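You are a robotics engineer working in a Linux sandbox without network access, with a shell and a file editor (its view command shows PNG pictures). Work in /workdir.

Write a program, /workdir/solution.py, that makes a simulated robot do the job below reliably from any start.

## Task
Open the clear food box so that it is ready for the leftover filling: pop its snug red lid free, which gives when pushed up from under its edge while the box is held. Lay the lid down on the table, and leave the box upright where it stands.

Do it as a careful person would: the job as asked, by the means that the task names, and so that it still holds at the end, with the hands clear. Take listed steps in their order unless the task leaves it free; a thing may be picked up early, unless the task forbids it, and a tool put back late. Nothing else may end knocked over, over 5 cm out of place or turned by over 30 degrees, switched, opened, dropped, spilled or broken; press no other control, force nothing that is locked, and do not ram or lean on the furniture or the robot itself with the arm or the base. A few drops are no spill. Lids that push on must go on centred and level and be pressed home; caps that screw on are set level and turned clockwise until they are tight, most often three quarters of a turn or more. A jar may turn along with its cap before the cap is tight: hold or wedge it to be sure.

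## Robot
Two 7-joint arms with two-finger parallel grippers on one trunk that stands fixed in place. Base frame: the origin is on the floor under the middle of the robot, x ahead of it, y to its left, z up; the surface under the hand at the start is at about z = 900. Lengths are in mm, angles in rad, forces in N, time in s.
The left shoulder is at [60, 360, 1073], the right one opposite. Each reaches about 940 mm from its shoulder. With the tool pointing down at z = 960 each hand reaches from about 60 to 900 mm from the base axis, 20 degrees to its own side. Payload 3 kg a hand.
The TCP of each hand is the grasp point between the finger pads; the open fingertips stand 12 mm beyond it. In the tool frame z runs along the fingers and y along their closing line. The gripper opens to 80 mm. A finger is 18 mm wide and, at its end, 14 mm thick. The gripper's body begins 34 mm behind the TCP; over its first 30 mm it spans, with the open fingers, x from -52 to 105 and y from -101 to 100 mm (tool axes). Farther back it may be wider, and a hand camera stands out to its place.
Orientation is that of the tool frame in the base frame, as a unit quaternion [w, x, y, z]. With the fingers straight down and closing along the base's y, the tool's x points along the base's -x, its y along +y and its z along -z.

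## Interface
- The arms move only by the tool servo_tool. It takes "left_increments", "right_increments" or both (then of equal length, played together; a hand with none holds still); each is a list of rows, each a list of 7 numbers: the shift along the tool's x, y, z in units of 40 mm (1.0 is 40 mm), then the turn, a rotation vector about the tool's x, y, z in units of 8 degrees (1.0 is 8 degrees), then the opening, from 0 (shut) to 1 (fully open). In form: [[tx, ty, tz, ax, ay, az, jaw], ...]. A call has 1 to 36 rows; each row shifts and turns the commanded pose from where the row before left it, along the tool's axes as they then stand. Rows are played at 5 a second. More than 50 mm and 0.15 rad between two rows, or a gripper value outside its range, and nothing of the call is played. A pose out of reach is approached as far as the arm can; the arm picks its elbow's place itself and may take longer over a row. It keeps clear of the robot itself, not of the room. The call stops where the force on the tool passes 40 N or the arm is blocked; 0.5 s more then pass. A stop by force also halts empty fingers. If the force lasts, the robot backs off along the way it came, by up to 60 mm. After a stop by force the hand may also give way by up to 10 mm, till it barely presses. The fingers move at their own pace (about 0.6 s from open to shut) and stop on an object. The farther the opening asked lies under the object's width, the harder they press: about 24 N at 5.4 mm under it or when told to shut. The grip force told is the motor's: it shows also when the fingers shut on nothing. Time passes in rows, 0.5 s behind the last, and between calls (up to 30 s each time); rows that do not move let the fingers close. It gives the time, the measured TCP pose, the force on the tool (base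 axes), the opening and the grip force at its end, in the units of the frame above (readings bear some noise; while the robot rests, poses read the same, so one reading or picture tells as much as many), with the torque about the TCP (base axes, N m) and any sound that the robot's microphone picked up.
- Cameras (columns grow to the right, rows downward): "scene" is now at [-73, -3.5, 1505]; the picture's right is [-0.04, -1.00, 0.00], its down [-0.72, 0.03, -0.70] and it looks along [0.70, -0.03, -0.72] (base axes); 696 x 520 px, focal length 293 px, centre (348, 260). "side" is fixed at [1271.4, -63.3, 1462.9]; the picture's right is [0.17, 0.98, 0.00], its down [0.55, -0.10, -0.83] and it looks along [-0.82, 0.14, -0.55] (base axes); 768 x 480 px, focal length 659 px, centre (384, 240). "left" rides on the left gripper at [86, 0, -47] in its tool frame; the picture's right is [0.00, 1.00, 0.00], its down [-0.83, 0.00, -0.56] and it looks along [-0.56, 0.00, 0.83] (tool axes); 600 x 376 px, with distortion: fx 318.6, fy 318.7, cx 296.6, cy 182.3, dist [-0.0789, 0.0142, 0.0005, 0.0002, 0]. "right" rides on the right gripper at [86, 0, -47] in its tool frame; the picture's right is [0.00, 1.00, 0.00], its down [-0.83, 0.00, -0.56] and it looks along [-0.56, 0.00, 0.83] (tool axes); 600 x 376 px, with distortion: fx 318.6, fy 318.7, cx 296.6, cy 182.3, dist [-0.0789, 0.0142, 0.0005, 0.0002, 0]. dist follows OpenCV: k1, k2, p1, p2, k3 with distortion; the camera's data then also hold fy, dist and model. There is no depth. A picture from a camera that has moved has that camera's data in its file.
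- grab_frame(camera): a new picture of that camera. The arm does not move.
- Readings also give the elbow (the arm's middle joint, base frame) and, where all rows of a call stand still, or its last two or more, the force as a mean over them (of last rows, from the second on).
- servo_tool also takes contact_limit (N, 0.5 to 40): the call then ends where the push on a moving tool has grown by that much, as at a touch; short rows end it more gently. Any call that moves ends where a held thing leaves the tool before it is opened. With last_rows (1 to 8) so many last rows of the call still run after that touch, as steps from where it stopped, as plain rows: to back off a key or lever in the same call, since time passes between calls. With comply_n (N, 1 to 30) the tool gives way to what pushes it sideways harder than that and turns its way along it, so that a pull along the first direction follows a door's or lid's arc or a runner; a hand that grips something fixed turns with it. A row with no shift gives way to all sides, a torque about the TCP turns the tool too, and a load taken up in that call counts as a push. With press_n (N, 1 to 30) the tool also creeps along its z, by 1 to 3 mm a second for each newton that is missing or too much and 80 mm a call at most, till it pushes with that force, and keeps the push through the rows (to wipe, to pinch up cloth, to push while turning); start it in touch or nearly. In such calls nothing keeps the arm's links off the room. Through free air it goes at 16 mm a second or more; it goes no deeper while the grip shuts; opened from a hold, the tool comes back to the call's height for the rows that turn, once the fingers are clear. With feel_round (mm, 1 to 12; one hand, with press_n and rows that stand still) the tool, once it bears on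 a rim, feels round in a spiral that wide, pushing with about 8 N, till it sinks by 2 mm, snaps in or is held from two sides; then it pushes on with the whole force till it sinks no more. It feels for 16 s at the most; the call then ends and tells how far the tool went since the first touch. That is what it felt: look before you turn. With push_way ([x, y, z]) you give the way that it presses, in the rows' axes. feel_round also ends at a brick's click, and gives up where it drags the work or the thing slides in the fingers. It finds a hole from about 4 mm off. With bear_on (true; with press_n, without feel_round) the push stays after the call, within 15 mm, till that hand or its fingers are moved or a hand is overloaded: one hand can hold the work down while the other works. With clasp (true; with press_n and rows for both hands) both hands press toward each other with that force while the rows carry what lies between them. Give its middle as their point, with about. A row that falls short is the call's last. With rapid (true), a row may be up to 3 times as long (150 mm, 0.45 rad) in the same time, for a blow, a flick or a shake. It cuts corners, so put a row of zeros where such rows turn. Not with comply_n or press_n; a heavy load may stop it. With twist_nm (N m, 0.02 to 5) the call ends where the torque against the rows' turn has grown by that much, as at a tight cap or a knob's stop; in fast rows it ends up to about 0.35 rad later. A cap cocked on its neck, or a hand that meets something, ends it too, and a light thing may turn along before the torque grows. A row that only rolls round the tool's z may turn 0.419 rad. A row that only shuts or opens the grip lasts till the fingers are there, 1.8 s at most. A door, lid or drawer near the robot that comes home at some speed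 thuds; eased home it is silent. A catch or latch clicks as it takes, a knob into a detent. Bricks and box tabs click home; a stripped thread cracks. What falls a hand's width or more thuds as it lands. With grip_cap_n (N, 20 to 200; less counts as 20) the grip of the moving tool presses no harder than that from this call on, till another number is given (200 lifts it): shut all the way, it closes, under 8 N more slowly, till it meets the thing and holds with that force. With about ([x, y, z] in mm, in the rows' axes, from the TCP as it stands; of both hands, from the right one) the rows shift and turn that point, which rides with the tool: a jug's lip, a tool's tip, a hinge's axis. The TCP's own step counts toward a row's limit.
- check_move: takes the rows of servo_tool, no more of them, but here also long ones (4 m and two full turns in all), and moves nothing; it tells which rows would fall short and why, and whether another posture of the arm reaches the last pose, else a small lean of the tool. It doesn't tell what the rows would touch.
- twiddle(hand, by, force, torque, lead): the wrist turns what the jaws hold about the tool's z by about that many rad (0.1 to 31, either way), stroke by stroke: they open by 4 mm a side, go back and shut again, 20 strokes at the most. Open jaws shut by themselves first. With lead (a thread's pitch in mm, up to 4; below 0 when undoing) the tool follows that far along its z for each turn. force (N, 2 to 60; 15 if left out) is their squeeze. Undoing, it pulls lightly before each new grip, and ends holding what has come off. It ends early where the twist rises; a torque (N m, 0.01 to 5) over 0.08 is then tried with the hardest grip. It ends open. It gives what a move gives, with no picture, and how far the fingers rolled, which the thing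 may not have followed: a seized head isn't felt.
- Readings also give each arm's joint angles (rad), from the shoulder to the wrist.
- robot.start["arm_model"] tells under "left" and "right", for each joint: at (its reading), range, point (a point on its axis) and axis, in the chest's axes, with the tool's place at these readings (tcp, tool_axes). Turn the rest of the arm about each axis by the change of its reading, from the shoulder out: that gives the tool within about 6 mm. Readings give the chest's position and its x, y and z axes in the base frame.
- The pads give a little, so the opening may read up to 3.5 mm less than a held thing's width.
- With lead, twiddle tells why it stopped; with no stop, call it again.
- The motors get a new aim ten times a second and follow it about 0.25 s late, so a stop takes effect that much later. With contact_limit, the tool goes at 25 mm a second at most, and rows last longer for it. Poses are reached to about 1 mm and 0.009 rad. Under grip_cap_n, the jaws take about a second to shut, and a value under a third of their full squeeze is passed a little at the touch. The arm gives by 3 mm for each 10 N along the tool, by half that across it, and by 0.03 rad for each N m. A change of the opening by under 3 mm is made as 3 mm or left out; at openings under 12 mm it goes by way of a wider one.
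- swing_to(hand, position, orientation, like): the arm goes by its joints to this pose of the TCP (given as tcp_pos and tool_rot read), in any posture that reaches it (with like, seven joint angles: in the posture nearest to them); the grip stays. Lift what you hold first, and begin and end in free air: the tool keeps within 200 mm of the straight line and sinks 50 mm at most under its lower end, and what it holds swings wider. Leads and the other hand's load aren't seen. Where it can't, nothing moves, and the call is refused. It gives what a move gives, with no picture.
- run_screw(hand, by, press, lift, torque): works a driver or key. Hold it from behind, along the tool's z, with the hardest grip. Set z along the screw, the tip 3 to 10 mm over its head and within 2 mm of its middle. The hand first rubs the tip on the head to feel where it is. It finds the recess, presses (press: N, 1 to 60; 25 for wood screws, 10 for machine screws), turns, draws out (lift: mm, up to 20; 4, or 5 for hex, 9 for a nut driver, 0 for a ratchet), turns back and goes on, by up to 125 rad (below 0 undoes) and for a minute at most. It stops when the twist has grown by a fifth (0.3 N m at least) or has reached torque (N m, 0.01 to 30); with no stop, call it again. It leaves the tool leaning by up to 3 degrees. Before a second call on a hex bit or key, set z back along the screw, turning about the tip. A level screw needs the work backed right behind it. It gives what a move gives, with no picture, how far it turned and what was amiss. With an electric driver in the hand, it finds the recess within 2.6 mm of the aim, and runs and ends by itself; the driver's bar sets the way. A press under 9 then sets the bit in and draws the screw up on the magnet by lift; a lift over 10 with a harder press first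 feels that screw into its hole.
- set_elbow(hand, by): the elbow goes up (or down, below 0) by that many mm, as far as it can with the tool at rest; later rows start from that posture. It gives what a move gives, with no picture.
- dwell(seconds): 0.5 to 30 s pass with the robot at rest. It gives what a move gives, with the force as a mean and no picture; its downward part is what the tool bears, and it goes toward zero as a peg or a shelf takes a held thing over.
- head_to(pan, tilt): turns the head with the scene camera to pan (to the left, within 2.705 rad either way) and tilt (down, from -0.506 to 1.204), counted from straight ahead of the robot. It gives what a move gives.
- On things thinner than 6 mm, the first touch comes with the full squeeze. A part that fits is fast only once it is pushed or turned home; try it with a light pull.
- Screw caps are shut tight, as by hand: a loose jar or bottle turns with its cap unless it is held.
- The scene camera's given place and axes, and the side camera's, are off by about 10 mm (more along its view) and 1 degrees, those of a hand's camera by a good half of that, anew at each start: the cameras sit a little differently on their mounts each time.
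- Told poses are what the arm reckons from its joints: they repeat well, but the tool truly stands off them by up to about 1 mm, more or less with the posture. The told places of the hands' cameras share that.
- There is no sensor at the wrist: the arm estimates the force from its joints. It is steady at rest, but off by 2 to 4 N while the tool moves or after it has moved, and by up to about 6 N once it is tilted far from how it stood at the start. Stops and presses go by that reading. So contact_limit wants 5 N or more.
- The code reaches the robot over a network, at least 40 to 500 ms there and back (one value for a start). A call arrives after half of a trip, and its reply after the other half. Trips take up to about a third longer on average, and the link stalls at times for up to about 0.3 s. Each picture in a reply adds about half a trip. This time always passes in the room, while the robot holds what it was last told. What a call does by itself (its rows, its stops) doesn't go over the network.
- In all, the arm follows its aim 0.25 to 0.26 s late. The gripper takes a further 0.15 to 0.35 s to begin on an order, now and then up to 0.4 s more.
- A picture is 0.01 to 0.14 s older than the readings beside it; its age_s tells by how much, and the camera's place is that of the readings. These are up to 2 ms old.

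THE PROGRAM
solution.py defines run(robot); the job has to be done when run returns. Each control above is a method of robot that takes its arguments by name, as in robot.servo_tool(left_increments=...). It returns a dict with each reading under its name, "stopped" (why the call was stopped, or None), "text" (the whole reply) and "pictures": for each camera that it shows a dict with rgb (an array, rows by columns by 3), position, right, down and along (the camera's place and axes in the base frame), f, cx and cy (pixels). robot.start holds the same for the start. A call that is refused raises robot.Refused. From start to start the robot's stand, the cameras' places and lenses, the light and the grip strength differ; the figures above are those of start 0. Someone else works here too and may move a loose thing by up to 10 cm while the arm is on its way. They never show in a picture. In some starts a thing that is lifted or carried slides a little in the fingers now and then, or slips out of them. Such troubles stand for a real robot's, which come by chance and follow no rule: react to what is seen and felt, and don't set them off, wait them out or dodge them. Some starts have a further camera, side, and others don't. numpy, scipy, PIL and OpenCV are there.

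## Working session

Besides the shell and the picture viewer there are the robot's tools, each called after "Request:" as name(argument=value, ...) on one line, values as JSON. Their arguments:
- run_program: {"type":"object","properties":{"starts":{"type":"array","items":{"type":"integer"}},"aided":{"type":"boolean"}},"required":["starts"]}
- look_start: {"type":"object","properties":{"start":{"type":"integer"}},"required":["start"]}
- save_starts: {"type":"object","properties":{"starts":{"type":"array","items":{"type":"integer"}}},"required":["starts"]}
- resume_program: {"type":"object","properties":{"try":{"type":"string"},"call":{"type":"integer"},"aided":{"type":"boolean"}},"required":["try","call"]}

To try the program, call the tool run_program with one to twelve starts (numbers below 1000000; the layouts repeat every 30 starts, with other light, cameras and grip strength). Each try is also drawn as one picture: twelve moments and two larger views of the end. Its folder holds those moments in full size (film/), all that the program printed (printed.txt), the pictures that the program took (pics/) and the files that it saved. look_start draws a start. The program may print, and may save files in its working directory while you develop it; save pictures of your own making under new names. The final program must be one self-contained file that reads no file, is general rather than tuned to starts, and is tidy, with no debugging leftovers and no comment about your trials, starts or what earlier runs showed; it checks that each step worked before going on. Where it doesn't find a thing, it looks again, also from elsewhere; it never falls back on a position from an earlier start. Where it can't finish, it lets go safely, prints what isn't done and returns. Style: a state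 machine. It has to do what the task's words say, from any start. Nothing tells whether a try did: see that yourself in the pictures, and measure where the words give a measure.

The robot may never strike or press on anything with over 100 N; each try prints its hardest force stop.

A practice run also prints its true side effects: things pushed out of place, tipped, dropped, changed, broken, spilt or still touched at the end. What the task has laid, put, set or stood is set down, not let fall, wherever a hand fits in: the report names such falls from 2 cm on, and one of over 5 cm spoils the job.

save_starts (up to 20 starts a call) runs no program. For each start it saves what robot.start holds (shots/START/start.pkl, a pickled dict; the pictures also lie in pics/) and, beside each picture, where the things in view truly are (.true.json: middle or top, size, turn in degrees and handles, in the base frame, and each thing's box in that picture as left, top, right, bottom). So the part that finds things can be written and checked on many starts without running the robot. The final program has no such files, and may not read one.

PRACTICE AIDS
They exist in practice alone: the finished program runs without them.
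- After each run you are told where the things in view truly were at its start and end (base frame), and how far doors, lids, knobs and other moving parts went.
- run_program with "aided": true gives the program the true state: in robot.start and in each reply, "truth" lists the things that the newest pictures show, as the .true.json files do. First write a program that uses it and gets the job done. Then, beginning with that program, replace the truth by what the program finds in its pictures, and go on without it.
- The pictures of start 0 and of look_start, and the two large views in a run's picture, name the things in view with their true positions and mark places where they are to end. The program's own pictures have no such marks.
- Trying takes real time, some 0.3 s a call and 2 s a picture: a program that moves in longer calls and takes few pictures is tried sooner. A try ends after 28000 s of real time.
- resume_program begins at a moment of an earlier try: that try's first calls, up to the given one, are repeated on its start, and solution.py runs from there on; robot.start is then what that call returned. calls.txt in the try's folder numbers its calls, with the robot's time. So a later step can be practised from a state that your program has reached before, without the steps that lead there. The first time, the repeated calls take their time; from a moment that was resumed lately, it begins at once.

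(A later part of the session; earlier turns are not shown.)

View /tmp/sheet0.png

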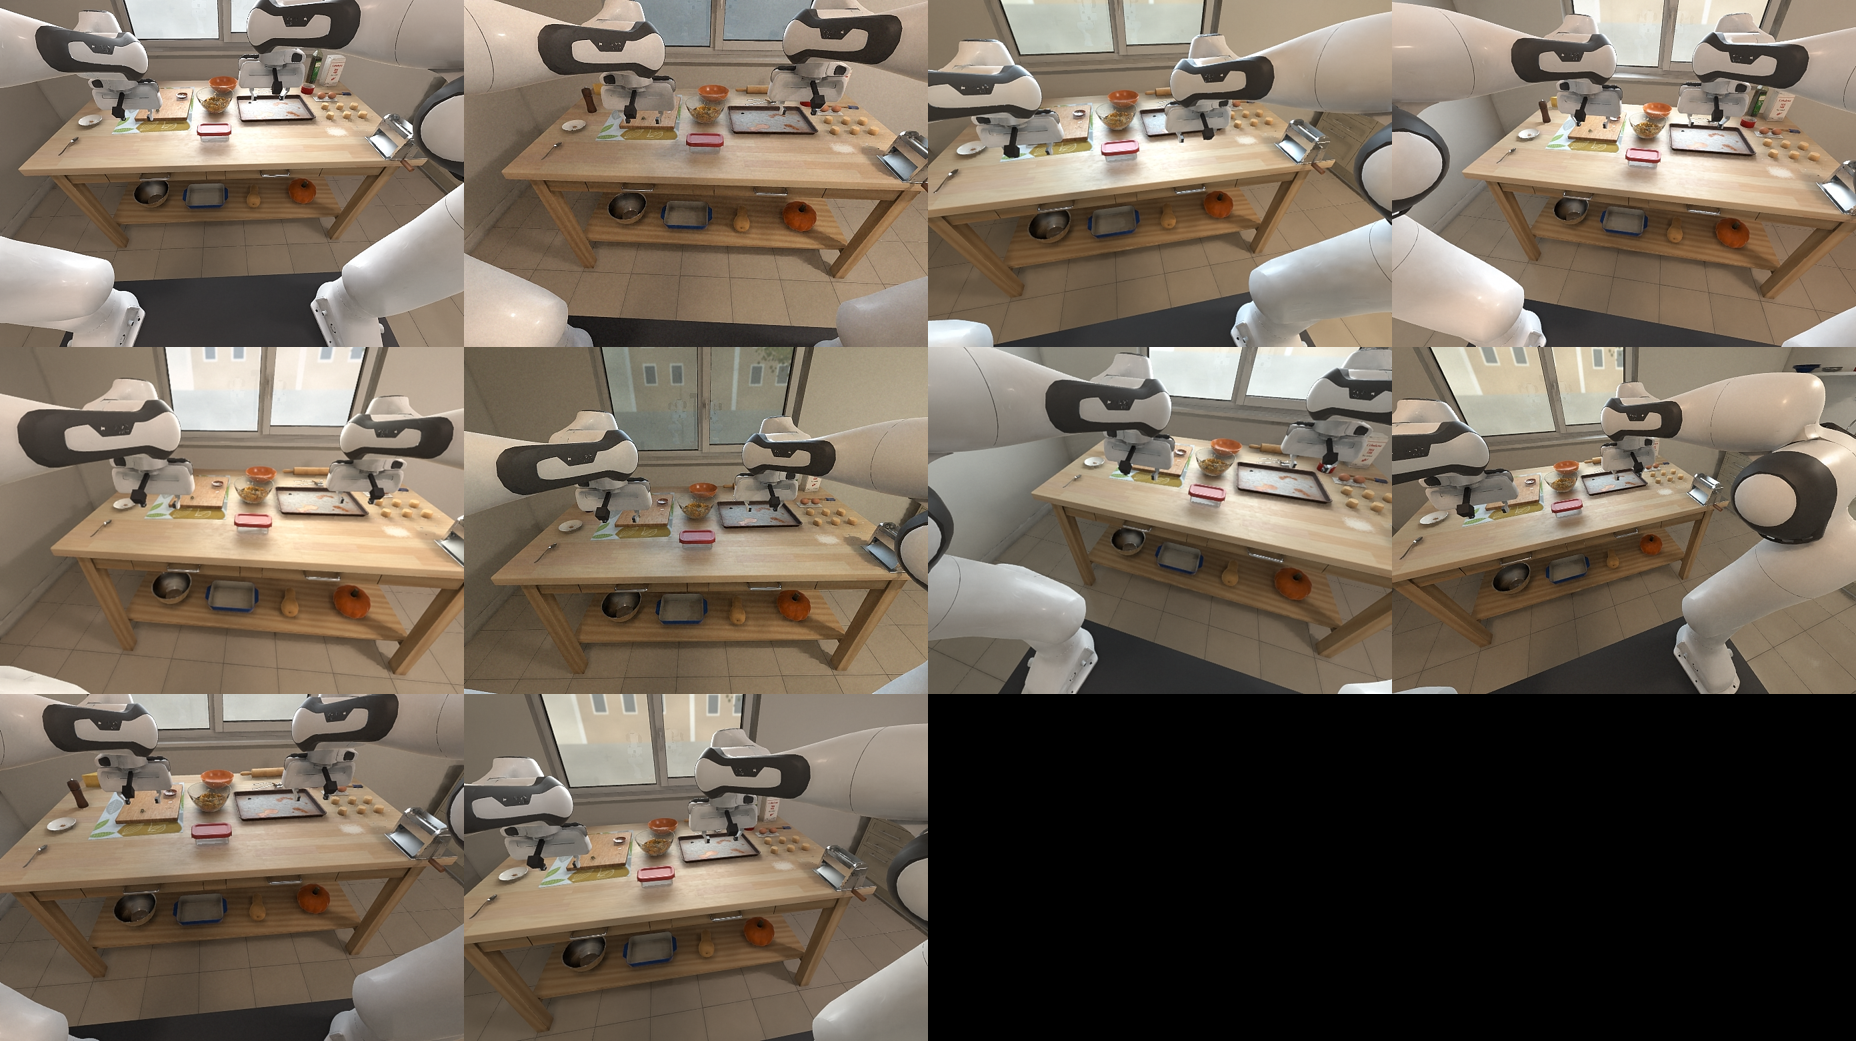

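View /tmp/sheet1.png

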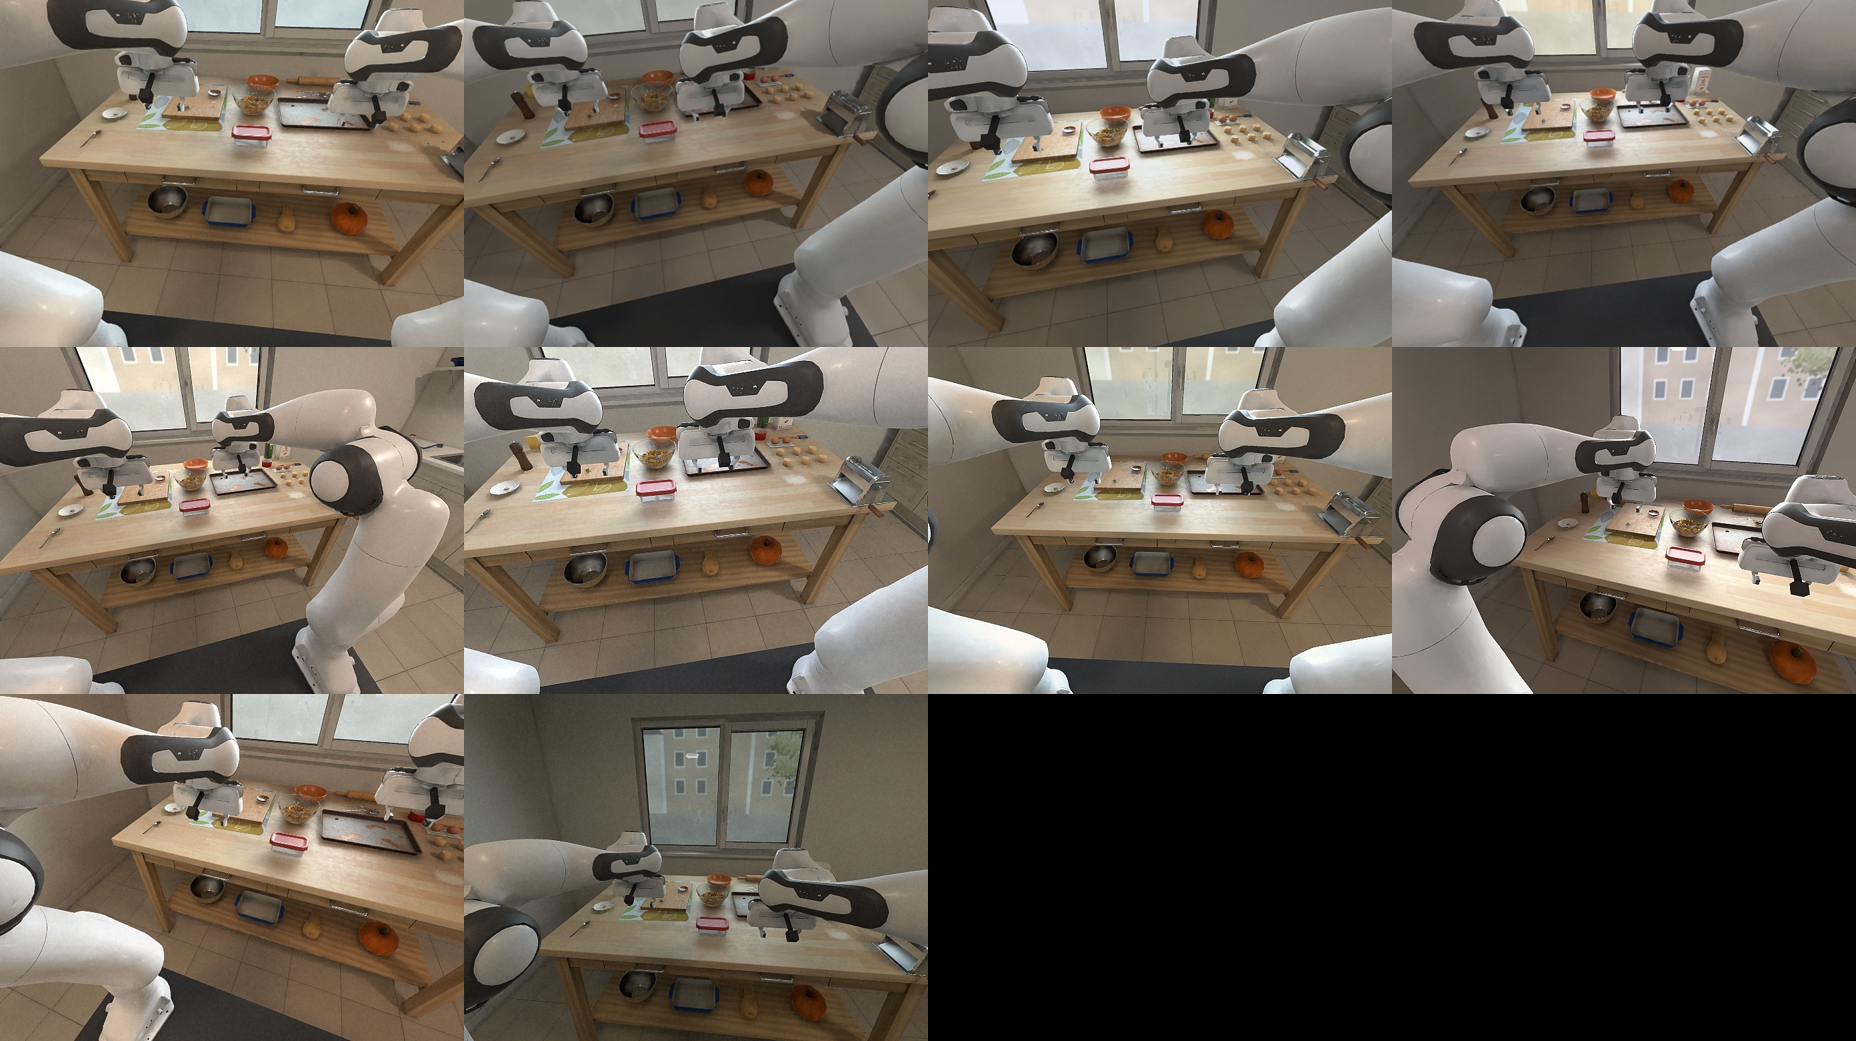

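View /tmp/sheet2.png

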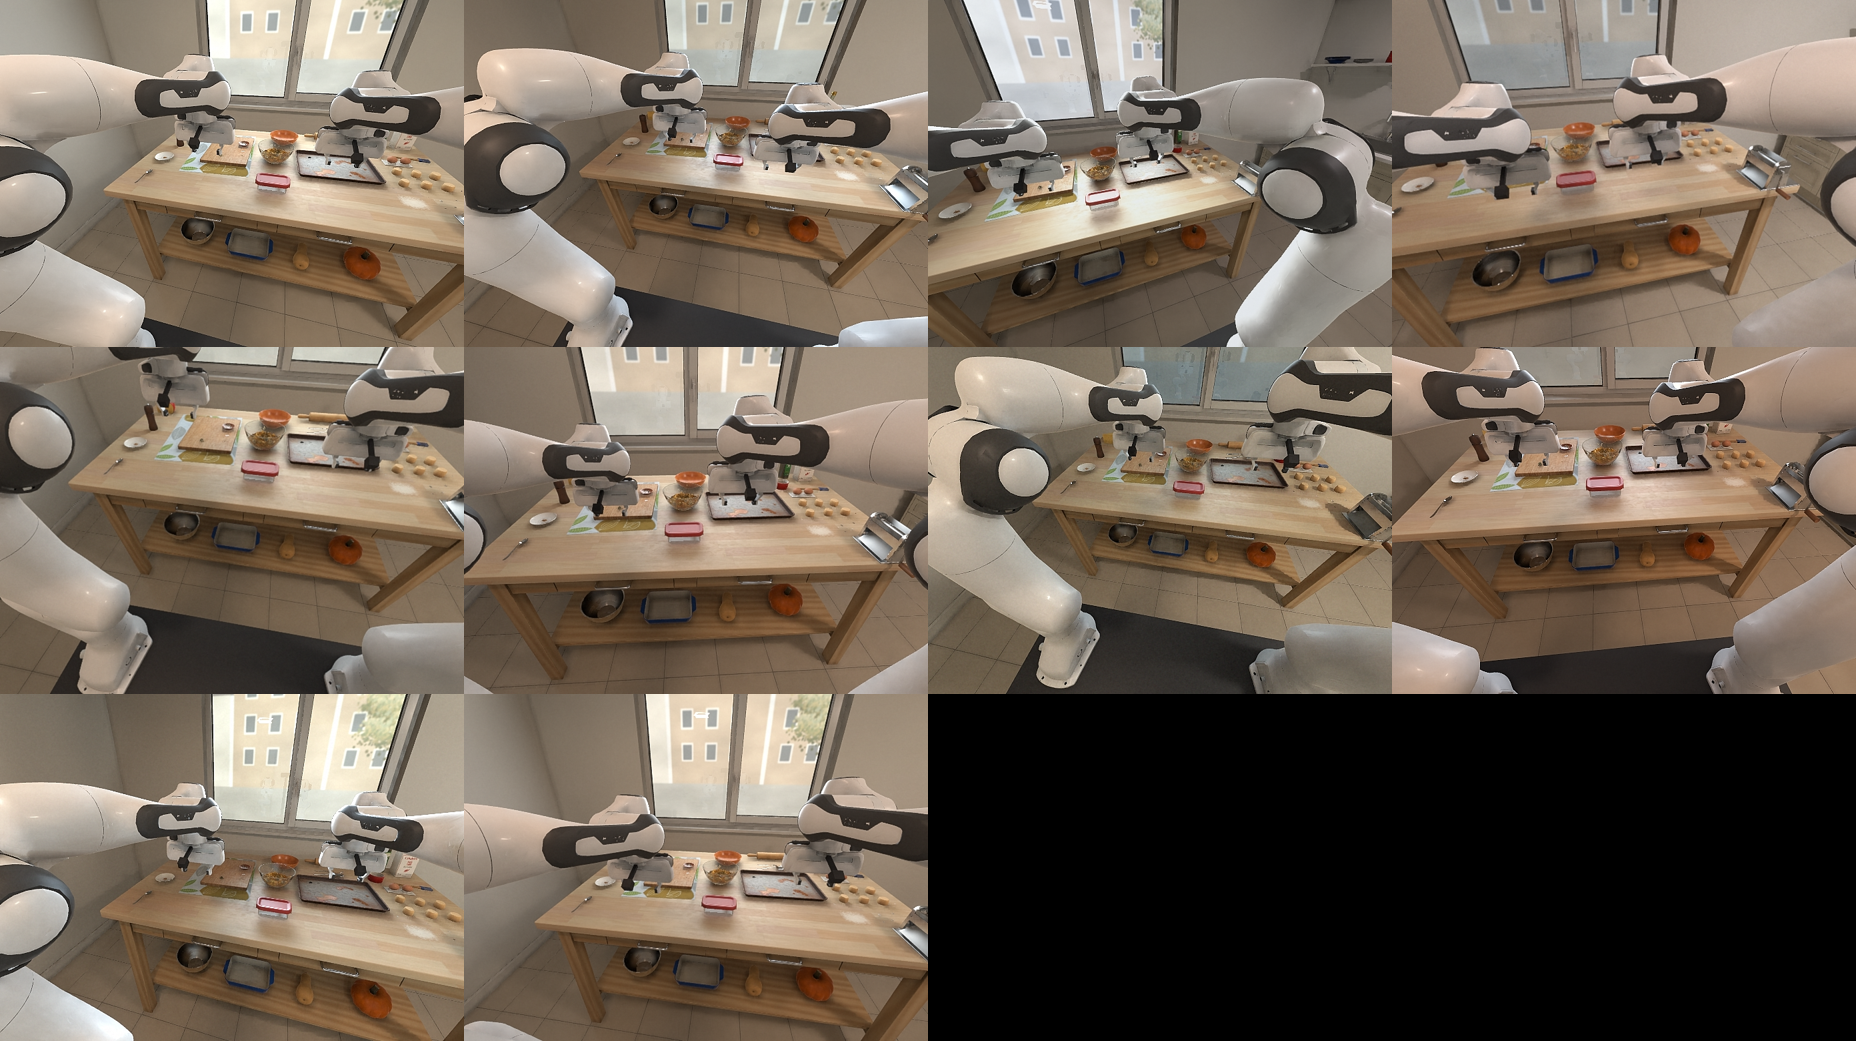

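```bash
cd /workdir; python3 -c "
from PIL import Image
import pickle,json
W=Image.new('RGB',(1800,1200))
k=0
for s in range(30):
    d=pickle.load(open(f'shots/{s}/start.pkl','rb'))
    th=json.load(open(f'shots/{s}/pics/000_side.true.json'))['things']
    bs=[t['box'] for t in th if 'box' in t and t['name'] in('lid','food box')]
    if len(bs)<2: continue
    l=min(b[0] for b in bs);t=min(b[1] for b in bs);r=max(b[2] for b in bs);b=max(b[3] for b in bs)
    print(s,d['pictures']['side']['position'],r-l,b-t)
    if r-l>140 and k<9:
        cx,cy=(l+r)/2,(t+b)/2;w=(r-l)*0.6
        im=Image.fromarray(d['pictures']['side']['rgb']).crop((int(cx-w),int(cy-w*2/3),int(cx+w),int(cy+w*2/3))).resize((600,400),Image.BICUBIC)
        W.paste(im,((k%3)*600,(k//3)*400));k+=1
W.save('/tmp/side.png')
"
```

```text
0 [1271.4  -63.3 1462.9] 166 111
1 [1136.  -248.7 1664.1] 150 108
2 [ 747.4 -555.2 1569.6] 91 134
3 [ 824.5  570.9 1502. ] 109 146
4 [ 761.1  594.2 1603.4] 84 125
5 [1022.7  372.4 1631.5] 144 131
6 [1201.4  -23.4 1607.6] 152 92
8 [1189.5  -77.9 1605.5] 156 96
9 [ 846.3 -349.9 1700.4] 115 132
10 [ 976.1  473.9 1626.1] 124 135
11 [ 875.  -470.1 1536.7] 124 146
12 [ 790.1  484.5 1662.9] 109 141
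13 [ 914.2 -579.4 1484.1] 110 135
14 [1042.3 -357.9 1589.8] 142 129
15 [1199.   307.3 1452.4] 173 129
16 [ 784.8 -571.  1536.5] 91 137
17 [1124.3  184.3 1609.6] 164 116
19 [1299.  -156.7 1487.6] 164 114
20 [ 672.1  647.1 1474.8] 89 124
21 [ 772.6 -523.7 1542.1] 94 144
22 [1034.2 -607.4 1864.8] 89 96
23 [1126.3  339.5 1502.9] 167 132
24 [1143.9  279.8 1617.8] 149 114
25 [1193.7  384.  1430.2] 164 131
26 [1099. -318. 1624.] 148 121
27 [ 882.6 -470.8 1560.9] 120 142
28 [1060.3  444.5 1605.5] 135 126
```

View /tmp/side.png

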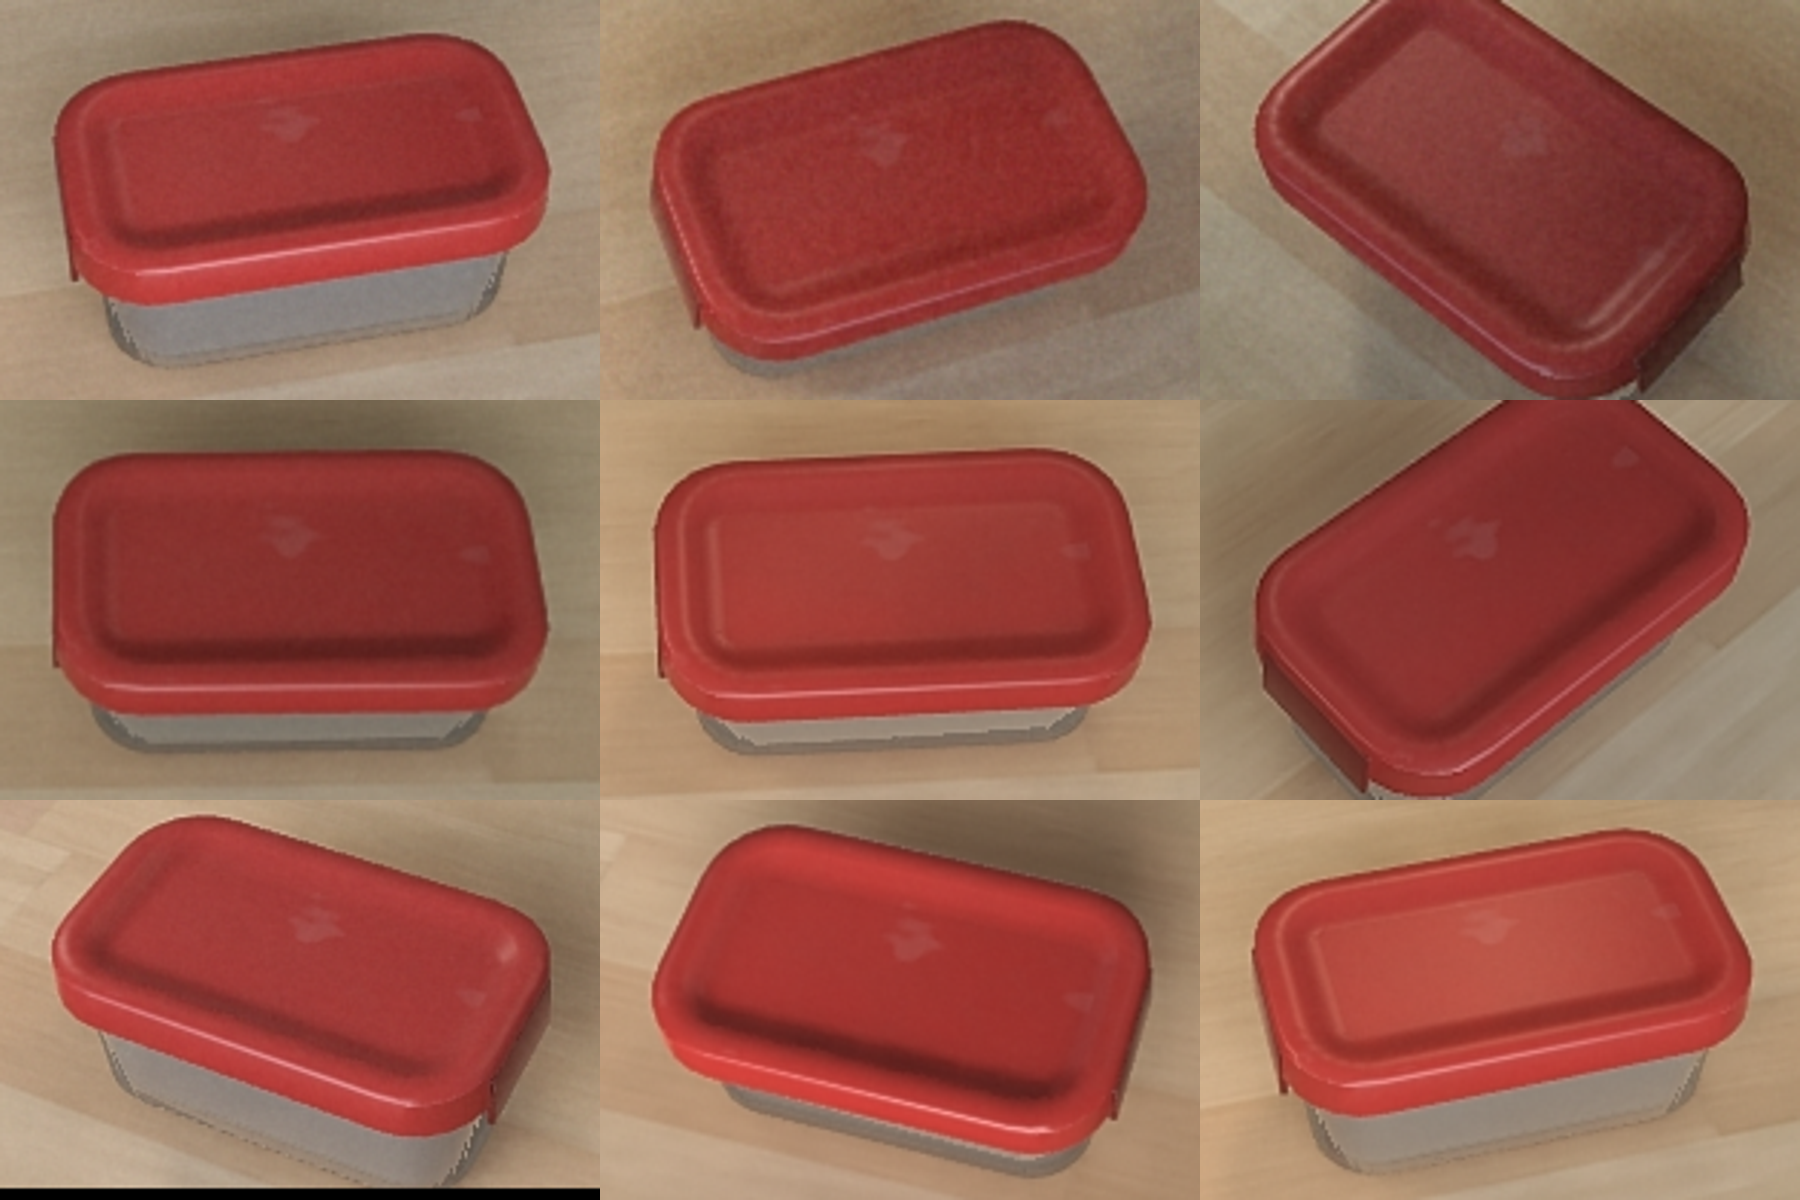

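```bash
mkdir -p /workdir/dev && cd /workdir/dev && cat > lib.py <<'EOF'
import numpy as np, cv2, time
from scipy.spatial.transform import Rotation as Rot, Slerp

def unit(v):
    v=np.asarray(v,float); return v/np.linalg.norm(v)
def quat_mat(q): return Rot.from_quat([q[1],q[2],q[3],q[0]]).as_matrix()
def mat_quat(R):
    x,y,z,w=Rot.from_matrix(R).as_quat(); return [float(w),float(x),float(y),float(z)]
def rot(axis,deg): return Rot.from_rotvec(unit(axis)*np.radians(deg)).as_matrix()
def tool(az,pitch,roll=0):
    """z heads az deg (from +x to +y), pitch deg below the horizontal; roll 0: camera below/behind, 180: camera above."""
    a,p=np.radians([az,pitch])
    z=np.array([np.cos(a)*np.cos(p),np.sin(a)*np.cos(p),-np.sin(p)])
    y=np.array([-np.sin(a),np.cos(a),0]); x=np.cross(y,z)
    return np.c_[x,y,z]@rot([0,0,1],roll)

class Bot:
    def __init__(s,robot):
        s.r=robot; s.last=robot.start
        s.jaw={h:min(1.0,robot.start[h+'_opening']/80) for h in('left','right')}
    def pose(s,h): return np.array(s.last[h+'_tcp_pos'],float),quat_mat(s.last[h+'_tool_rot'])
    def rows(s,p0,R0,p1,R1,jaw,mm=30,rad=0.12,n=None):
        rv=Rot.from_matrix(R0.T@R1).as_rotvec()
        n=n or max(1,int(np.ceil(max(np.linalg.norm(p1-p0)/mm,np.linalg.norm(rv)/rad))))
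        out=[];R=R0;dR=Rot.from_rotvec(rv/n).as_matrix()
        for i in range(n):
            out.append([*(R.T@(p1-p0)/n/40),*(rv/n/np.radians(8)),jaw]); R=R@dR
        return [[float(v) for v in r] for r in out]
    def call(s,name,**k):
        s.last=getattr(s.r,name)(**k); return s.last
    def move(s,h,p=None,R=None,jaw=None,mm=30,rad=0.12,n=None,still=0,**k):
        p0,R0=s.pose(h)
        p=p0 if p is None else np.array(p,float); R=R0 if R is None else R
        if jaw is not None: s.jaw[h]=jaw
        rows=s.rows(p0,R0,p,R,s.jaw[h],mm,rad,n)+[[0,0,0,0,0,0,s.jaw[h]]]*still
        for i in range(0,len(rows),36):
            s.call('servo_tool',**{h+'_increments':rows[i:i+36]},**k)
            if s.last['stopped']: break
        s.show(h,p,R)
        return s.last
    def swing(s,h,p,R,like=None):
        k={} if like is None else {'like':[float(v) for v in like]}
        s.call('swing_to',hand=h,position=[float(v) for v in p],orientation=mat_quat(R),**k); s.show(h,p,R)
    def show(s,h,p=None,R=None):
        q,Q=s.pose(h); L=s.last
        e='' if p is None else f"err {np.round(q-p,1)} {np.degrees(Rot.from_matrix(R.T@Q).magnitude()):.1f}deg"
        print(f"t={L['time']} {h} at {q} {e} F {L[h+'_wrist_force']} T {L[h+'_ft_torque']} open {L[h+'_opening']} grip {L[h+'_grip_force']} q {L[h+'_joint angles']} stop {L['stopped']}", [k+':'+str(L[k]) for k in L if 'sound' in k])
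    def pic(s,c): return s.r.grab_frame(camera=c)['pictures'][c]
EOF
cat > kin.py <<'EOF'
import numpy as np, pickle
from scipy.spatial.transform import Rotation as Rot
from scipy.optimize import least_squares
d=pickle.load(open('/workdir/shots/0/start.pkl','rb'))
def rodr(a,t):
    K=np.array([[0,-a[2],a[1]],[a[2],0,-a[0]],[-a[1],a[0],0]]);return np.eye(3)+np.sin(t)*K+(1-np.cos(t))*K@K
class Arm:
    def __init__(s,h,d=d):
        m=d['arm_model'][h]; s.at=np.array(m['at']); s.rng=np.array(m['range'])
        c=np.array(d['chest position']); s.pt=np.array(m['point'])+c; s.ax=np.array(m['axis']); s.ax/=np.linalg.norm(s.ax,axis=1)[:,None]
        s.tcp=np.array(m['tcp'])+c; s.R=np.array(m['tool_axes']).T
    def fk(s,q,full=False):
        R=np.eye(3);t=np.zeros(3);P=[];A=[]
        for i in range(7):
            P.append(R@s.pt[i]+t);A.append(R@s.ax[i])
            Ri=rodr(s.ax[i],q[i]-s.at[i]); t=R@(s.pt[i]-Ri@s.pt[i])+t; R=R@Ri
        if full: return R@s.tcp+t,R@s.R,np.array(P),np.array(A)
        return R@s.tcp+t,R@s.R
    def ik(s,p,R,q0=None,margin=0.05,it=150):
        q=np.array(s.at if q0 is None else q0,float)
        lo,hi=s.rng[:,0]+margin,s.rng[:,1]-margin
        for _ in range(it):
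            x,Q,P,A=s.fk(q,True)
            e=np.r_[(p-x)/300,Rot.from_matrix(R@Q.T).as_rotvec()]
            if np.linalg.norm(e)<5e-4: break
            J=np.r_[np.cross(A,x-P).T/300,A.T]
            free=np.ones(7,bool)
            for k in range(3):
                Jf=J*free
                dq=Jf.T@np.linalg.solve(Jf@Jf.T+1e-3*np.eye(6),e)
                bad=((q<=lo+1e-6)&(dq<0))|((q>=hi-1e-6)&(dq>0))
                if not bad.any(): break
                free&=~bad
            dq*=min(1,0.3/np.abs(dq).max())
            q=np.clip(q+dq,lo,hi)
        return q,np.linalg.norm(e[:3])*300,np.linalg.norm(e[3:])
EOF
cat > t1.py <<'EOF'
from kin import *; from lib import *
np.set_printoptions(precision=2,suppress=True,linewidth=150)
L=Arm('left');Rr=Arm('right')
for p,R in [((700,50,995),tool(0,34)),((740,230,995),tool(-70,34)),((780,220,1000),tool(-90,34)),((780,130,930),tool(-90,30,180)),((830,80,930),tool(-90,30,180)),((780,100,1100),tool(-20,70))]:
    q,e,a=L.ik(np.array(p,float),R); x,Q,P,A=L.fk(q,True)
    print(p,q,round(e,1),round(a,2),P[3],P[5])
for p,R in [((700,50,995),tool(0,34)),((780,-120,1000),tool(90,34)),((780,-30,930),tool(90,30,180)),((830,-80,930),tool(90,30,180)),((830,-80,930),tool(90,45,180)),((830,-80,930),tool(90,45,0))]:
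    q,e,a=Rr.ik(np.array(p,float),R); x,Q,P,A=Rr.fk(q,True)
    print(p,q,round(e,1),round(a,2),P[3],P[5])
EOF
python3 t1.py
```

```text
(700, 50, 995) [ 0.38  0.4   0.07  1.89 -1.77  0.39  2.03] 0.0 0.0 [ 241.78  281.44 1332.68] [ 550.08  129.   1142.96]
(740, 230, 995) [ 0.02  0.43  0.01  1.83  1.27  0.93 -2.05] 0.0 0.0 [ 267.29  354.91 1325.37] [ 615.58  343.39 1144.13]
(780, 220, 1000) [-0.06  0.69  0.07  1.39  1.    1.28 -2.  ] 0.1 0.0 [ 325.22  371.48 1263.34] [ 700.18  371.   1146.34]
(780, 130, 930) [0.02 0.82 0.14 1.38 1.09 1.14 1.08] 0.0 0.0 [ 347.28  344.18 1227.64] [ 702.59  288.35 1069.75]
(830, 80, 930) [0.08 1.06 0.16 0.98 1.01 1.16 1.26] 0.0 0.0 [ 373.57  320.88 1155.68] [ 746.27  245.66 1057.1 ]
(780, 100, 1100) [ 0.21  0.5   0.18  1.41 -0.11  0.89  0.06] 0.0 0.0 [ 274.76  299.91 1311.6 ] [ 637.59  157.02 1264.49]
(700, 50, 995) [ 0.7   0.53 -0.13  1.71 -1.48  0.44  1.88] 0.0 0.0 [ 243.07 -219.89 1304.51] [ 543.57  -33.78 1133.18]
(780, -120, 1000) [ 0.02  0.72  0.17  1.38  0.98  1.13 -1.92] 0.0 0.0 [ 328.51 -341.2  1258.1 ] [ 697.38 -274.85 1140.52]
(780, -30, 930) [0.16 0.89 0.15 1.28 1.13 1.03 1.16] 0.0 0.0 [ 350.72 -299.61 1209.27] [ 699.36 -191.51 1064.15]
(830, -80, 930) [0.11 1.06 0.11 0.98 1.06 1.18 1.25] 0.0 0.0 [ 372.87 -315.97 1156.12] [ 746.52 -245.18 1057.81]
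(830, -80, 930) [0.18 1.03 0.06 0.96 0.81 1.12 1.42] 0.0 0.0 [ 367.44 -299.8  1165.71] [ 742.98 -216.73 1085.94]
(830, -80, 930) [ 0.04  1.05  0.32  0.98  0.57  1.06 -1.66] 0.0 0.0 [ 371.64 -321.72 1163.27] [ 742.44 -221.1  1081.57]
```

```bash
cd /workdir && cat dev/lib.py > solution.py && cat >> solution.py <<'EOF'

def run(robot):
    b=Bot(robot)
    b.swing('left',(600,120,1120),tool(-10,50))
    b.move('left',(690,50,1020),tool(0,34))
    print([k for k in b.last], list(b.last['pictures']))
    print(b.last['text'])
    b.move('left',(690,50,992),tool(0,34)); b.pic('left')
    b.move('left',(730,50,992),tool(0,34)); b.pic('left')
    b.move('left',(730,120,992),tool(0,34)); b.pic('left')
    b.move('left',(700,200,1040),tool(-40,34))
    b.move('left',(780,200,1020),tool(-90,34))
    b.move('left',(780,170,992),tool(-90,34)); b.pic('left')
    b.move('left',(780,140,1010),tool(-90,40)); b.pic('left')
    b.move('left',(780,100,1060),tool(-90,80)); b.pic('left')
    b.move('left',(780,20,1080),tool(-90,100)); b.pic('left')
EOF
```

```text
(no output)
```

Request:
run_program(starts=[0], aided=true)

```text
start 0: the program ran to its end; ended at 20 s after 18 calls; force stops 0; side effects: none; picture: runs/003_start0/film.png
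truly, at the start (base frame, mm): food box middle [780.0, 50.0, 930.0], turned -90.0 degrees; lid middle [780.0, 50.0, 959.0], turned -90.0 degrees
truly, at the end (base frame, mm): food box middle [780.0, 50.0, 930.0], turned -90.0 degrees; lid middle [780.0, 50.0, 959.0], turned -90.0 degrees; left table drawer middle [829.0, 350.0, 778.0], slid to 0.0 (shut 0.0, open 360.0); glass mixing bowl middle [1103.0, 52.0, 951.0], turned -90.0 degrees; pumpkin filling middle [1098.0, 51.0, 932.0]
truly, parts that move: left table drawer slides from 0 (shut) to 360 (open) mm: 0 at the start, 0 to 0 on the way, 0 at the end; right table drawer slides from 0 (shut) to 360 (open) mm: 0 at the start, 0 to 0 on the way, 0 at the end
.003]
left_wrist_force: [-1.7, 1.1, -0.9]
left_ft_torque: [-0.02, -0.18, -0.06]
left_opening: 80.0
left_grip_force: 0.1
left_joint angles: [0.382, 0.332, 0.072, 1.93, -1.705, 0.393, 1.957]
left_elbow: [226.0, 287.1, 1344.9]
right_tcp_pos: [571.7, -150.8, 1213.0]
right_tool_rot: [-0.001, 0.0, 1.0, 0.001]
right_wrist_force: [-1.8, -1.3, 0.6]
right_ft_torque: [0.11, -0.24, -0.05]
right_opening: 80.0
right_grip_force: 0.1
right_joint angles: [0.298, -0.028, 0.087, 1.738, 0.005, 1.433, 0.386]
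right_elbow: [128.0, -331.9, 1391.0]
left joints allow a turn about the tool's z of: [5.585, 0.0]
chest position: [-0.1, 0.4, 1073.0]
chest axes: [[1.0, 0.0, 0.0002], [0.0, 1.0, -0.0002], [-0.0002, 0.0002, 1.0]]
head pan, tilt: [-0.038, 0.799]
t=5.4 left at [690.   49.4 991.1] err [ 0.  -0.6 -0.9] 0.2deg F [-2.0, 0.6, -1.3] T [-0.02, -0.16, 0.0] open 80.0 grip 0.0 q [0.389, 0.382, 0.07, 1.92, -1.803, 0.398, 2.068] stop None []
t=7.3 left at [729.8  50.1 991.6] err [-0.2  0.1 -0.4] 0.2deg F [-2.2, -1.5, -3.2] T [0.06, -0.41, 0.16] open 80.0 grip 0.1 q [0.363, 0.473, 0.065, 1.789, -1.733, 0.367, 1.967] stop None []
t=9.3 left at [729.9 119.7 992.8] err [-0.1 -0.3  0.8] 0.4deg F [-2.4, -0.5, -0.9] T [0.08, -0.23, 0.11] open 80.0 grip 0.1 q [0.286, 0.408, 0.021, 1.866, -1.913, 0.274, 2.086] stop None []
t=11.9 left at [ 700.   200.1 1040.1] err [0.  0.1 0.1] 0.2deg F [-2.1, -1.2, -1.5] T [-0.01, -0.3, 0.11] open 80.0 grip 0.0 q [-0.747, 0.644, 0.946, 1.728, -2.597, -0.279, 1.852] stop None []
t=13.5 left at [ 722.4  200.8 1034.1] err [-57.6   0.8  14.1] 36.1deg F [-0.6, -0.5, -2.1] T [-0.19, -0.34, -0.01] open 80.0 grip 0.1 q [-0.604, 0.859, 0.904, 1.381, -2.827, -0.579, 1.876] stop None []
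t=14.6 left at [ 722.2  199.1 1033.1] err [-57.8  29.1  41.1] 35.7deg F [-0.6, -0.3, -1.9] T [-0.16, -0.27, 0.03] open 80.0 grip 0.0 q [-0.607, 0.866, 0.911, 1.382, -2.827, -0.574, 1.859] stop None []
t=16.2 left at [ 722.2  197.2 1032.1] err [-57.8  57.2  22.1] 36.0deg F [-0.8, -0.6, -1.6] T [-0.12, -0.25, 0.02] open 80.0 grip 0.1 q [-0.604, 0.866, 0.909, 1.386, -2.826, -0.571, 1.859] stop None []
t=17.8 left at [ 722.1  195.6 1031.5] err [-57.9  95.6 -28.5] 57.3deg F [-1.3, -2.0, -1.4] T [0.0, -0.25, 0.05] open 80.0 grip 0.0 q [-0.6, 0.866, 0.909, 1.384, -2.829, -0.569, 1.848] stop None []
t=19.6 left at [ 722.   192.9 1031.9] err [-58.  172.9 -48.1] 73.0deg F [-1.1, -0.1, -2.6] T [-0.16, -0.33, -0.02] open 80.0 grip 0.1 q [-0.585, 0.853, 0.894, 1.382, -2.833, -0.569, 1.861] stop None []
```

```bash
cd /workdir/runs/003_start0; ls . pics; head -c 1500 printed.txt; cat calls.txt | cut -c1-150
```

```text
.:
calls.txt
film
film.png
pics
printed.txt
solution.py

pics:
000_left.json
000_left.png
000_right.json
000_right.png
000_scene.json
000_scene.png
000_side.json
000_side.png
005_left.json
005_left.png
007_left.json
007_left.png
009_left.json
009_left.png
014_left.json
014_left.png
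016_left.json
016_left.png
019_left.json
019_left.png
021_left.json
021_left.png
t=2.2 left at [ 599.5  119.7 1119.8] err [-0.5 -0.3 -0.2] 0.3deg F [-2.1, 0.3, -0.3] T [0.04, -0.16, -0.01] open 80.0 grip 0.1 q [0.353, -0.133, 0.044, 2.344, -0.506, 0.279, 0.667] stop None []
t=4.3 left at [ 691.1   51.4 1021. ] err [1.1 1.4 1. ] 0.3deg F [-1.7, 1.1, -0.9] T [-0.02, -0.18, -0.06] open 80.0 grip 0.1 q [0.382, 0.332, 0.072, 1.93, -1.705, 0.393, 1.957] stop None []
['stopped', 'text', 'time', 'left_tcp_pos', 'left_tool_rot', 'left_wrist_force', 'left_ft_torque', 'left_opening', 'left_grip_force', 'left_joint angles', 'left_elbow', 'right_tcp_pos', 'right_tool_rot', 'right_wrist_force', 'right_ft_torque', 'right_opening', 'right_grip_force', 'right_joint angles', 'right_elbow', "left joints allow a turn about the tool's z of", 'chest position', 'chest axes', 'head pan, tilt', 'truth', 'pictures'] []
time: 4.3
left_tcp_pos: [691.1, 51.4, 1021.0]
left_tool_rot: [0.47, 0.0, 0.883, 0.003]
left_wrist_force: [-1.7, 1.1, -0.9]
left_ft_torque: [-0.02, -0.18, -0.06]
left_opening: 80.0
left_grip_force: 0.1
left_joint angles: [0.382, 0.332, 0.072, 1.93, -1.705, 0.393, 1.957]
left_elbow: [226.0, 287.1, 1344.9]
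right_tcp_pos: [571.7, -150.8, 1213.0]
right_tool_rot: [-0.001, 0.0, 1.0, 0.001]
right_wrist_force: [-1.8, -1.3, 0.6]
right_ft_torque: [0.11, -0.24, -0.05]
right_opening: 80.0
right_grip_force: 0.1
right_joint angles: [0.298, -0.028, 0.087, 1.738, 0.005, 1.433, 0.386]
right_elbow: [128.0, -331.9, 1391.0]
left joints allow a turn about the tool's z of: [5.585, 0.0]
ch1 2.2 s swing_to
2 4.3 s servo_tool
3 5.4 s servo_tool
4 5.8 s grab_frame
5 7.3 s servo_tool
6 7.7 s grab_frame
7 9.3 s servo_tool
8 9.7 s grab_frame
9 11.9 s servo_tool
10 13.5 s servo_tool
11 14.6 s servo_tool
12 14.9 s grab_frame
13 16.2 s servo_tool
14 16.6 s grab_frame
15 17.8 s servo_tool
16 18.2 s grab_frame
17 19.6 s servo_tool
18 20.0 s grab_frame
```

View /workdir/runs/003_start0/film.png

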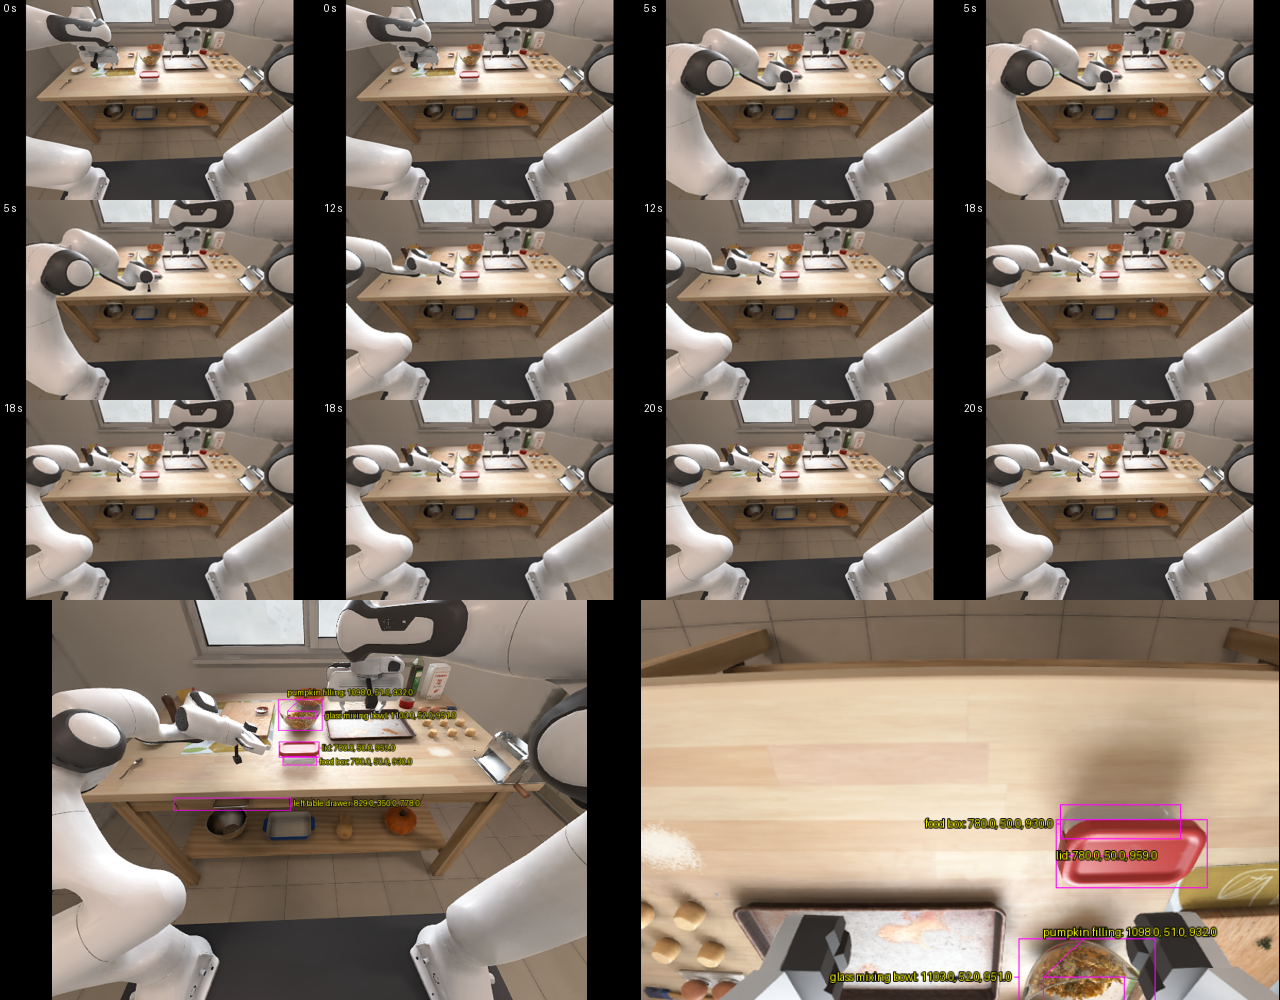

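```bash
cd /workdir/runs/003_start0/pics; python3 -c "
from PIL import Image
W=Image.new('RGB',(1800,1128))
for k,n in enumerate(['005','007','009','014']):
    W.paste(Image.open(n+'_left.png').rotate(180).resize((900,564),Image.BICUBIC),((k%2)*900,(k//2)*564))
W.save('/tmp/a.png')"; cat 007_left.json
```

```text
{"position": [641.8, 50.3, 946.9], "right": [-0.0001, 1.0, -0.0034], "down": [-0.0035, 0.0034, 1.0], "along": [1.0, 0.0001, 0.0034], "f": 318.6, "cx": 296.6, "cy": 182.3, "fy": 318.7, "dist": [-0.0789, 0.0142, 0.0005, 0.0002, 0], "model": "radial", "age_s": 0.042}
```

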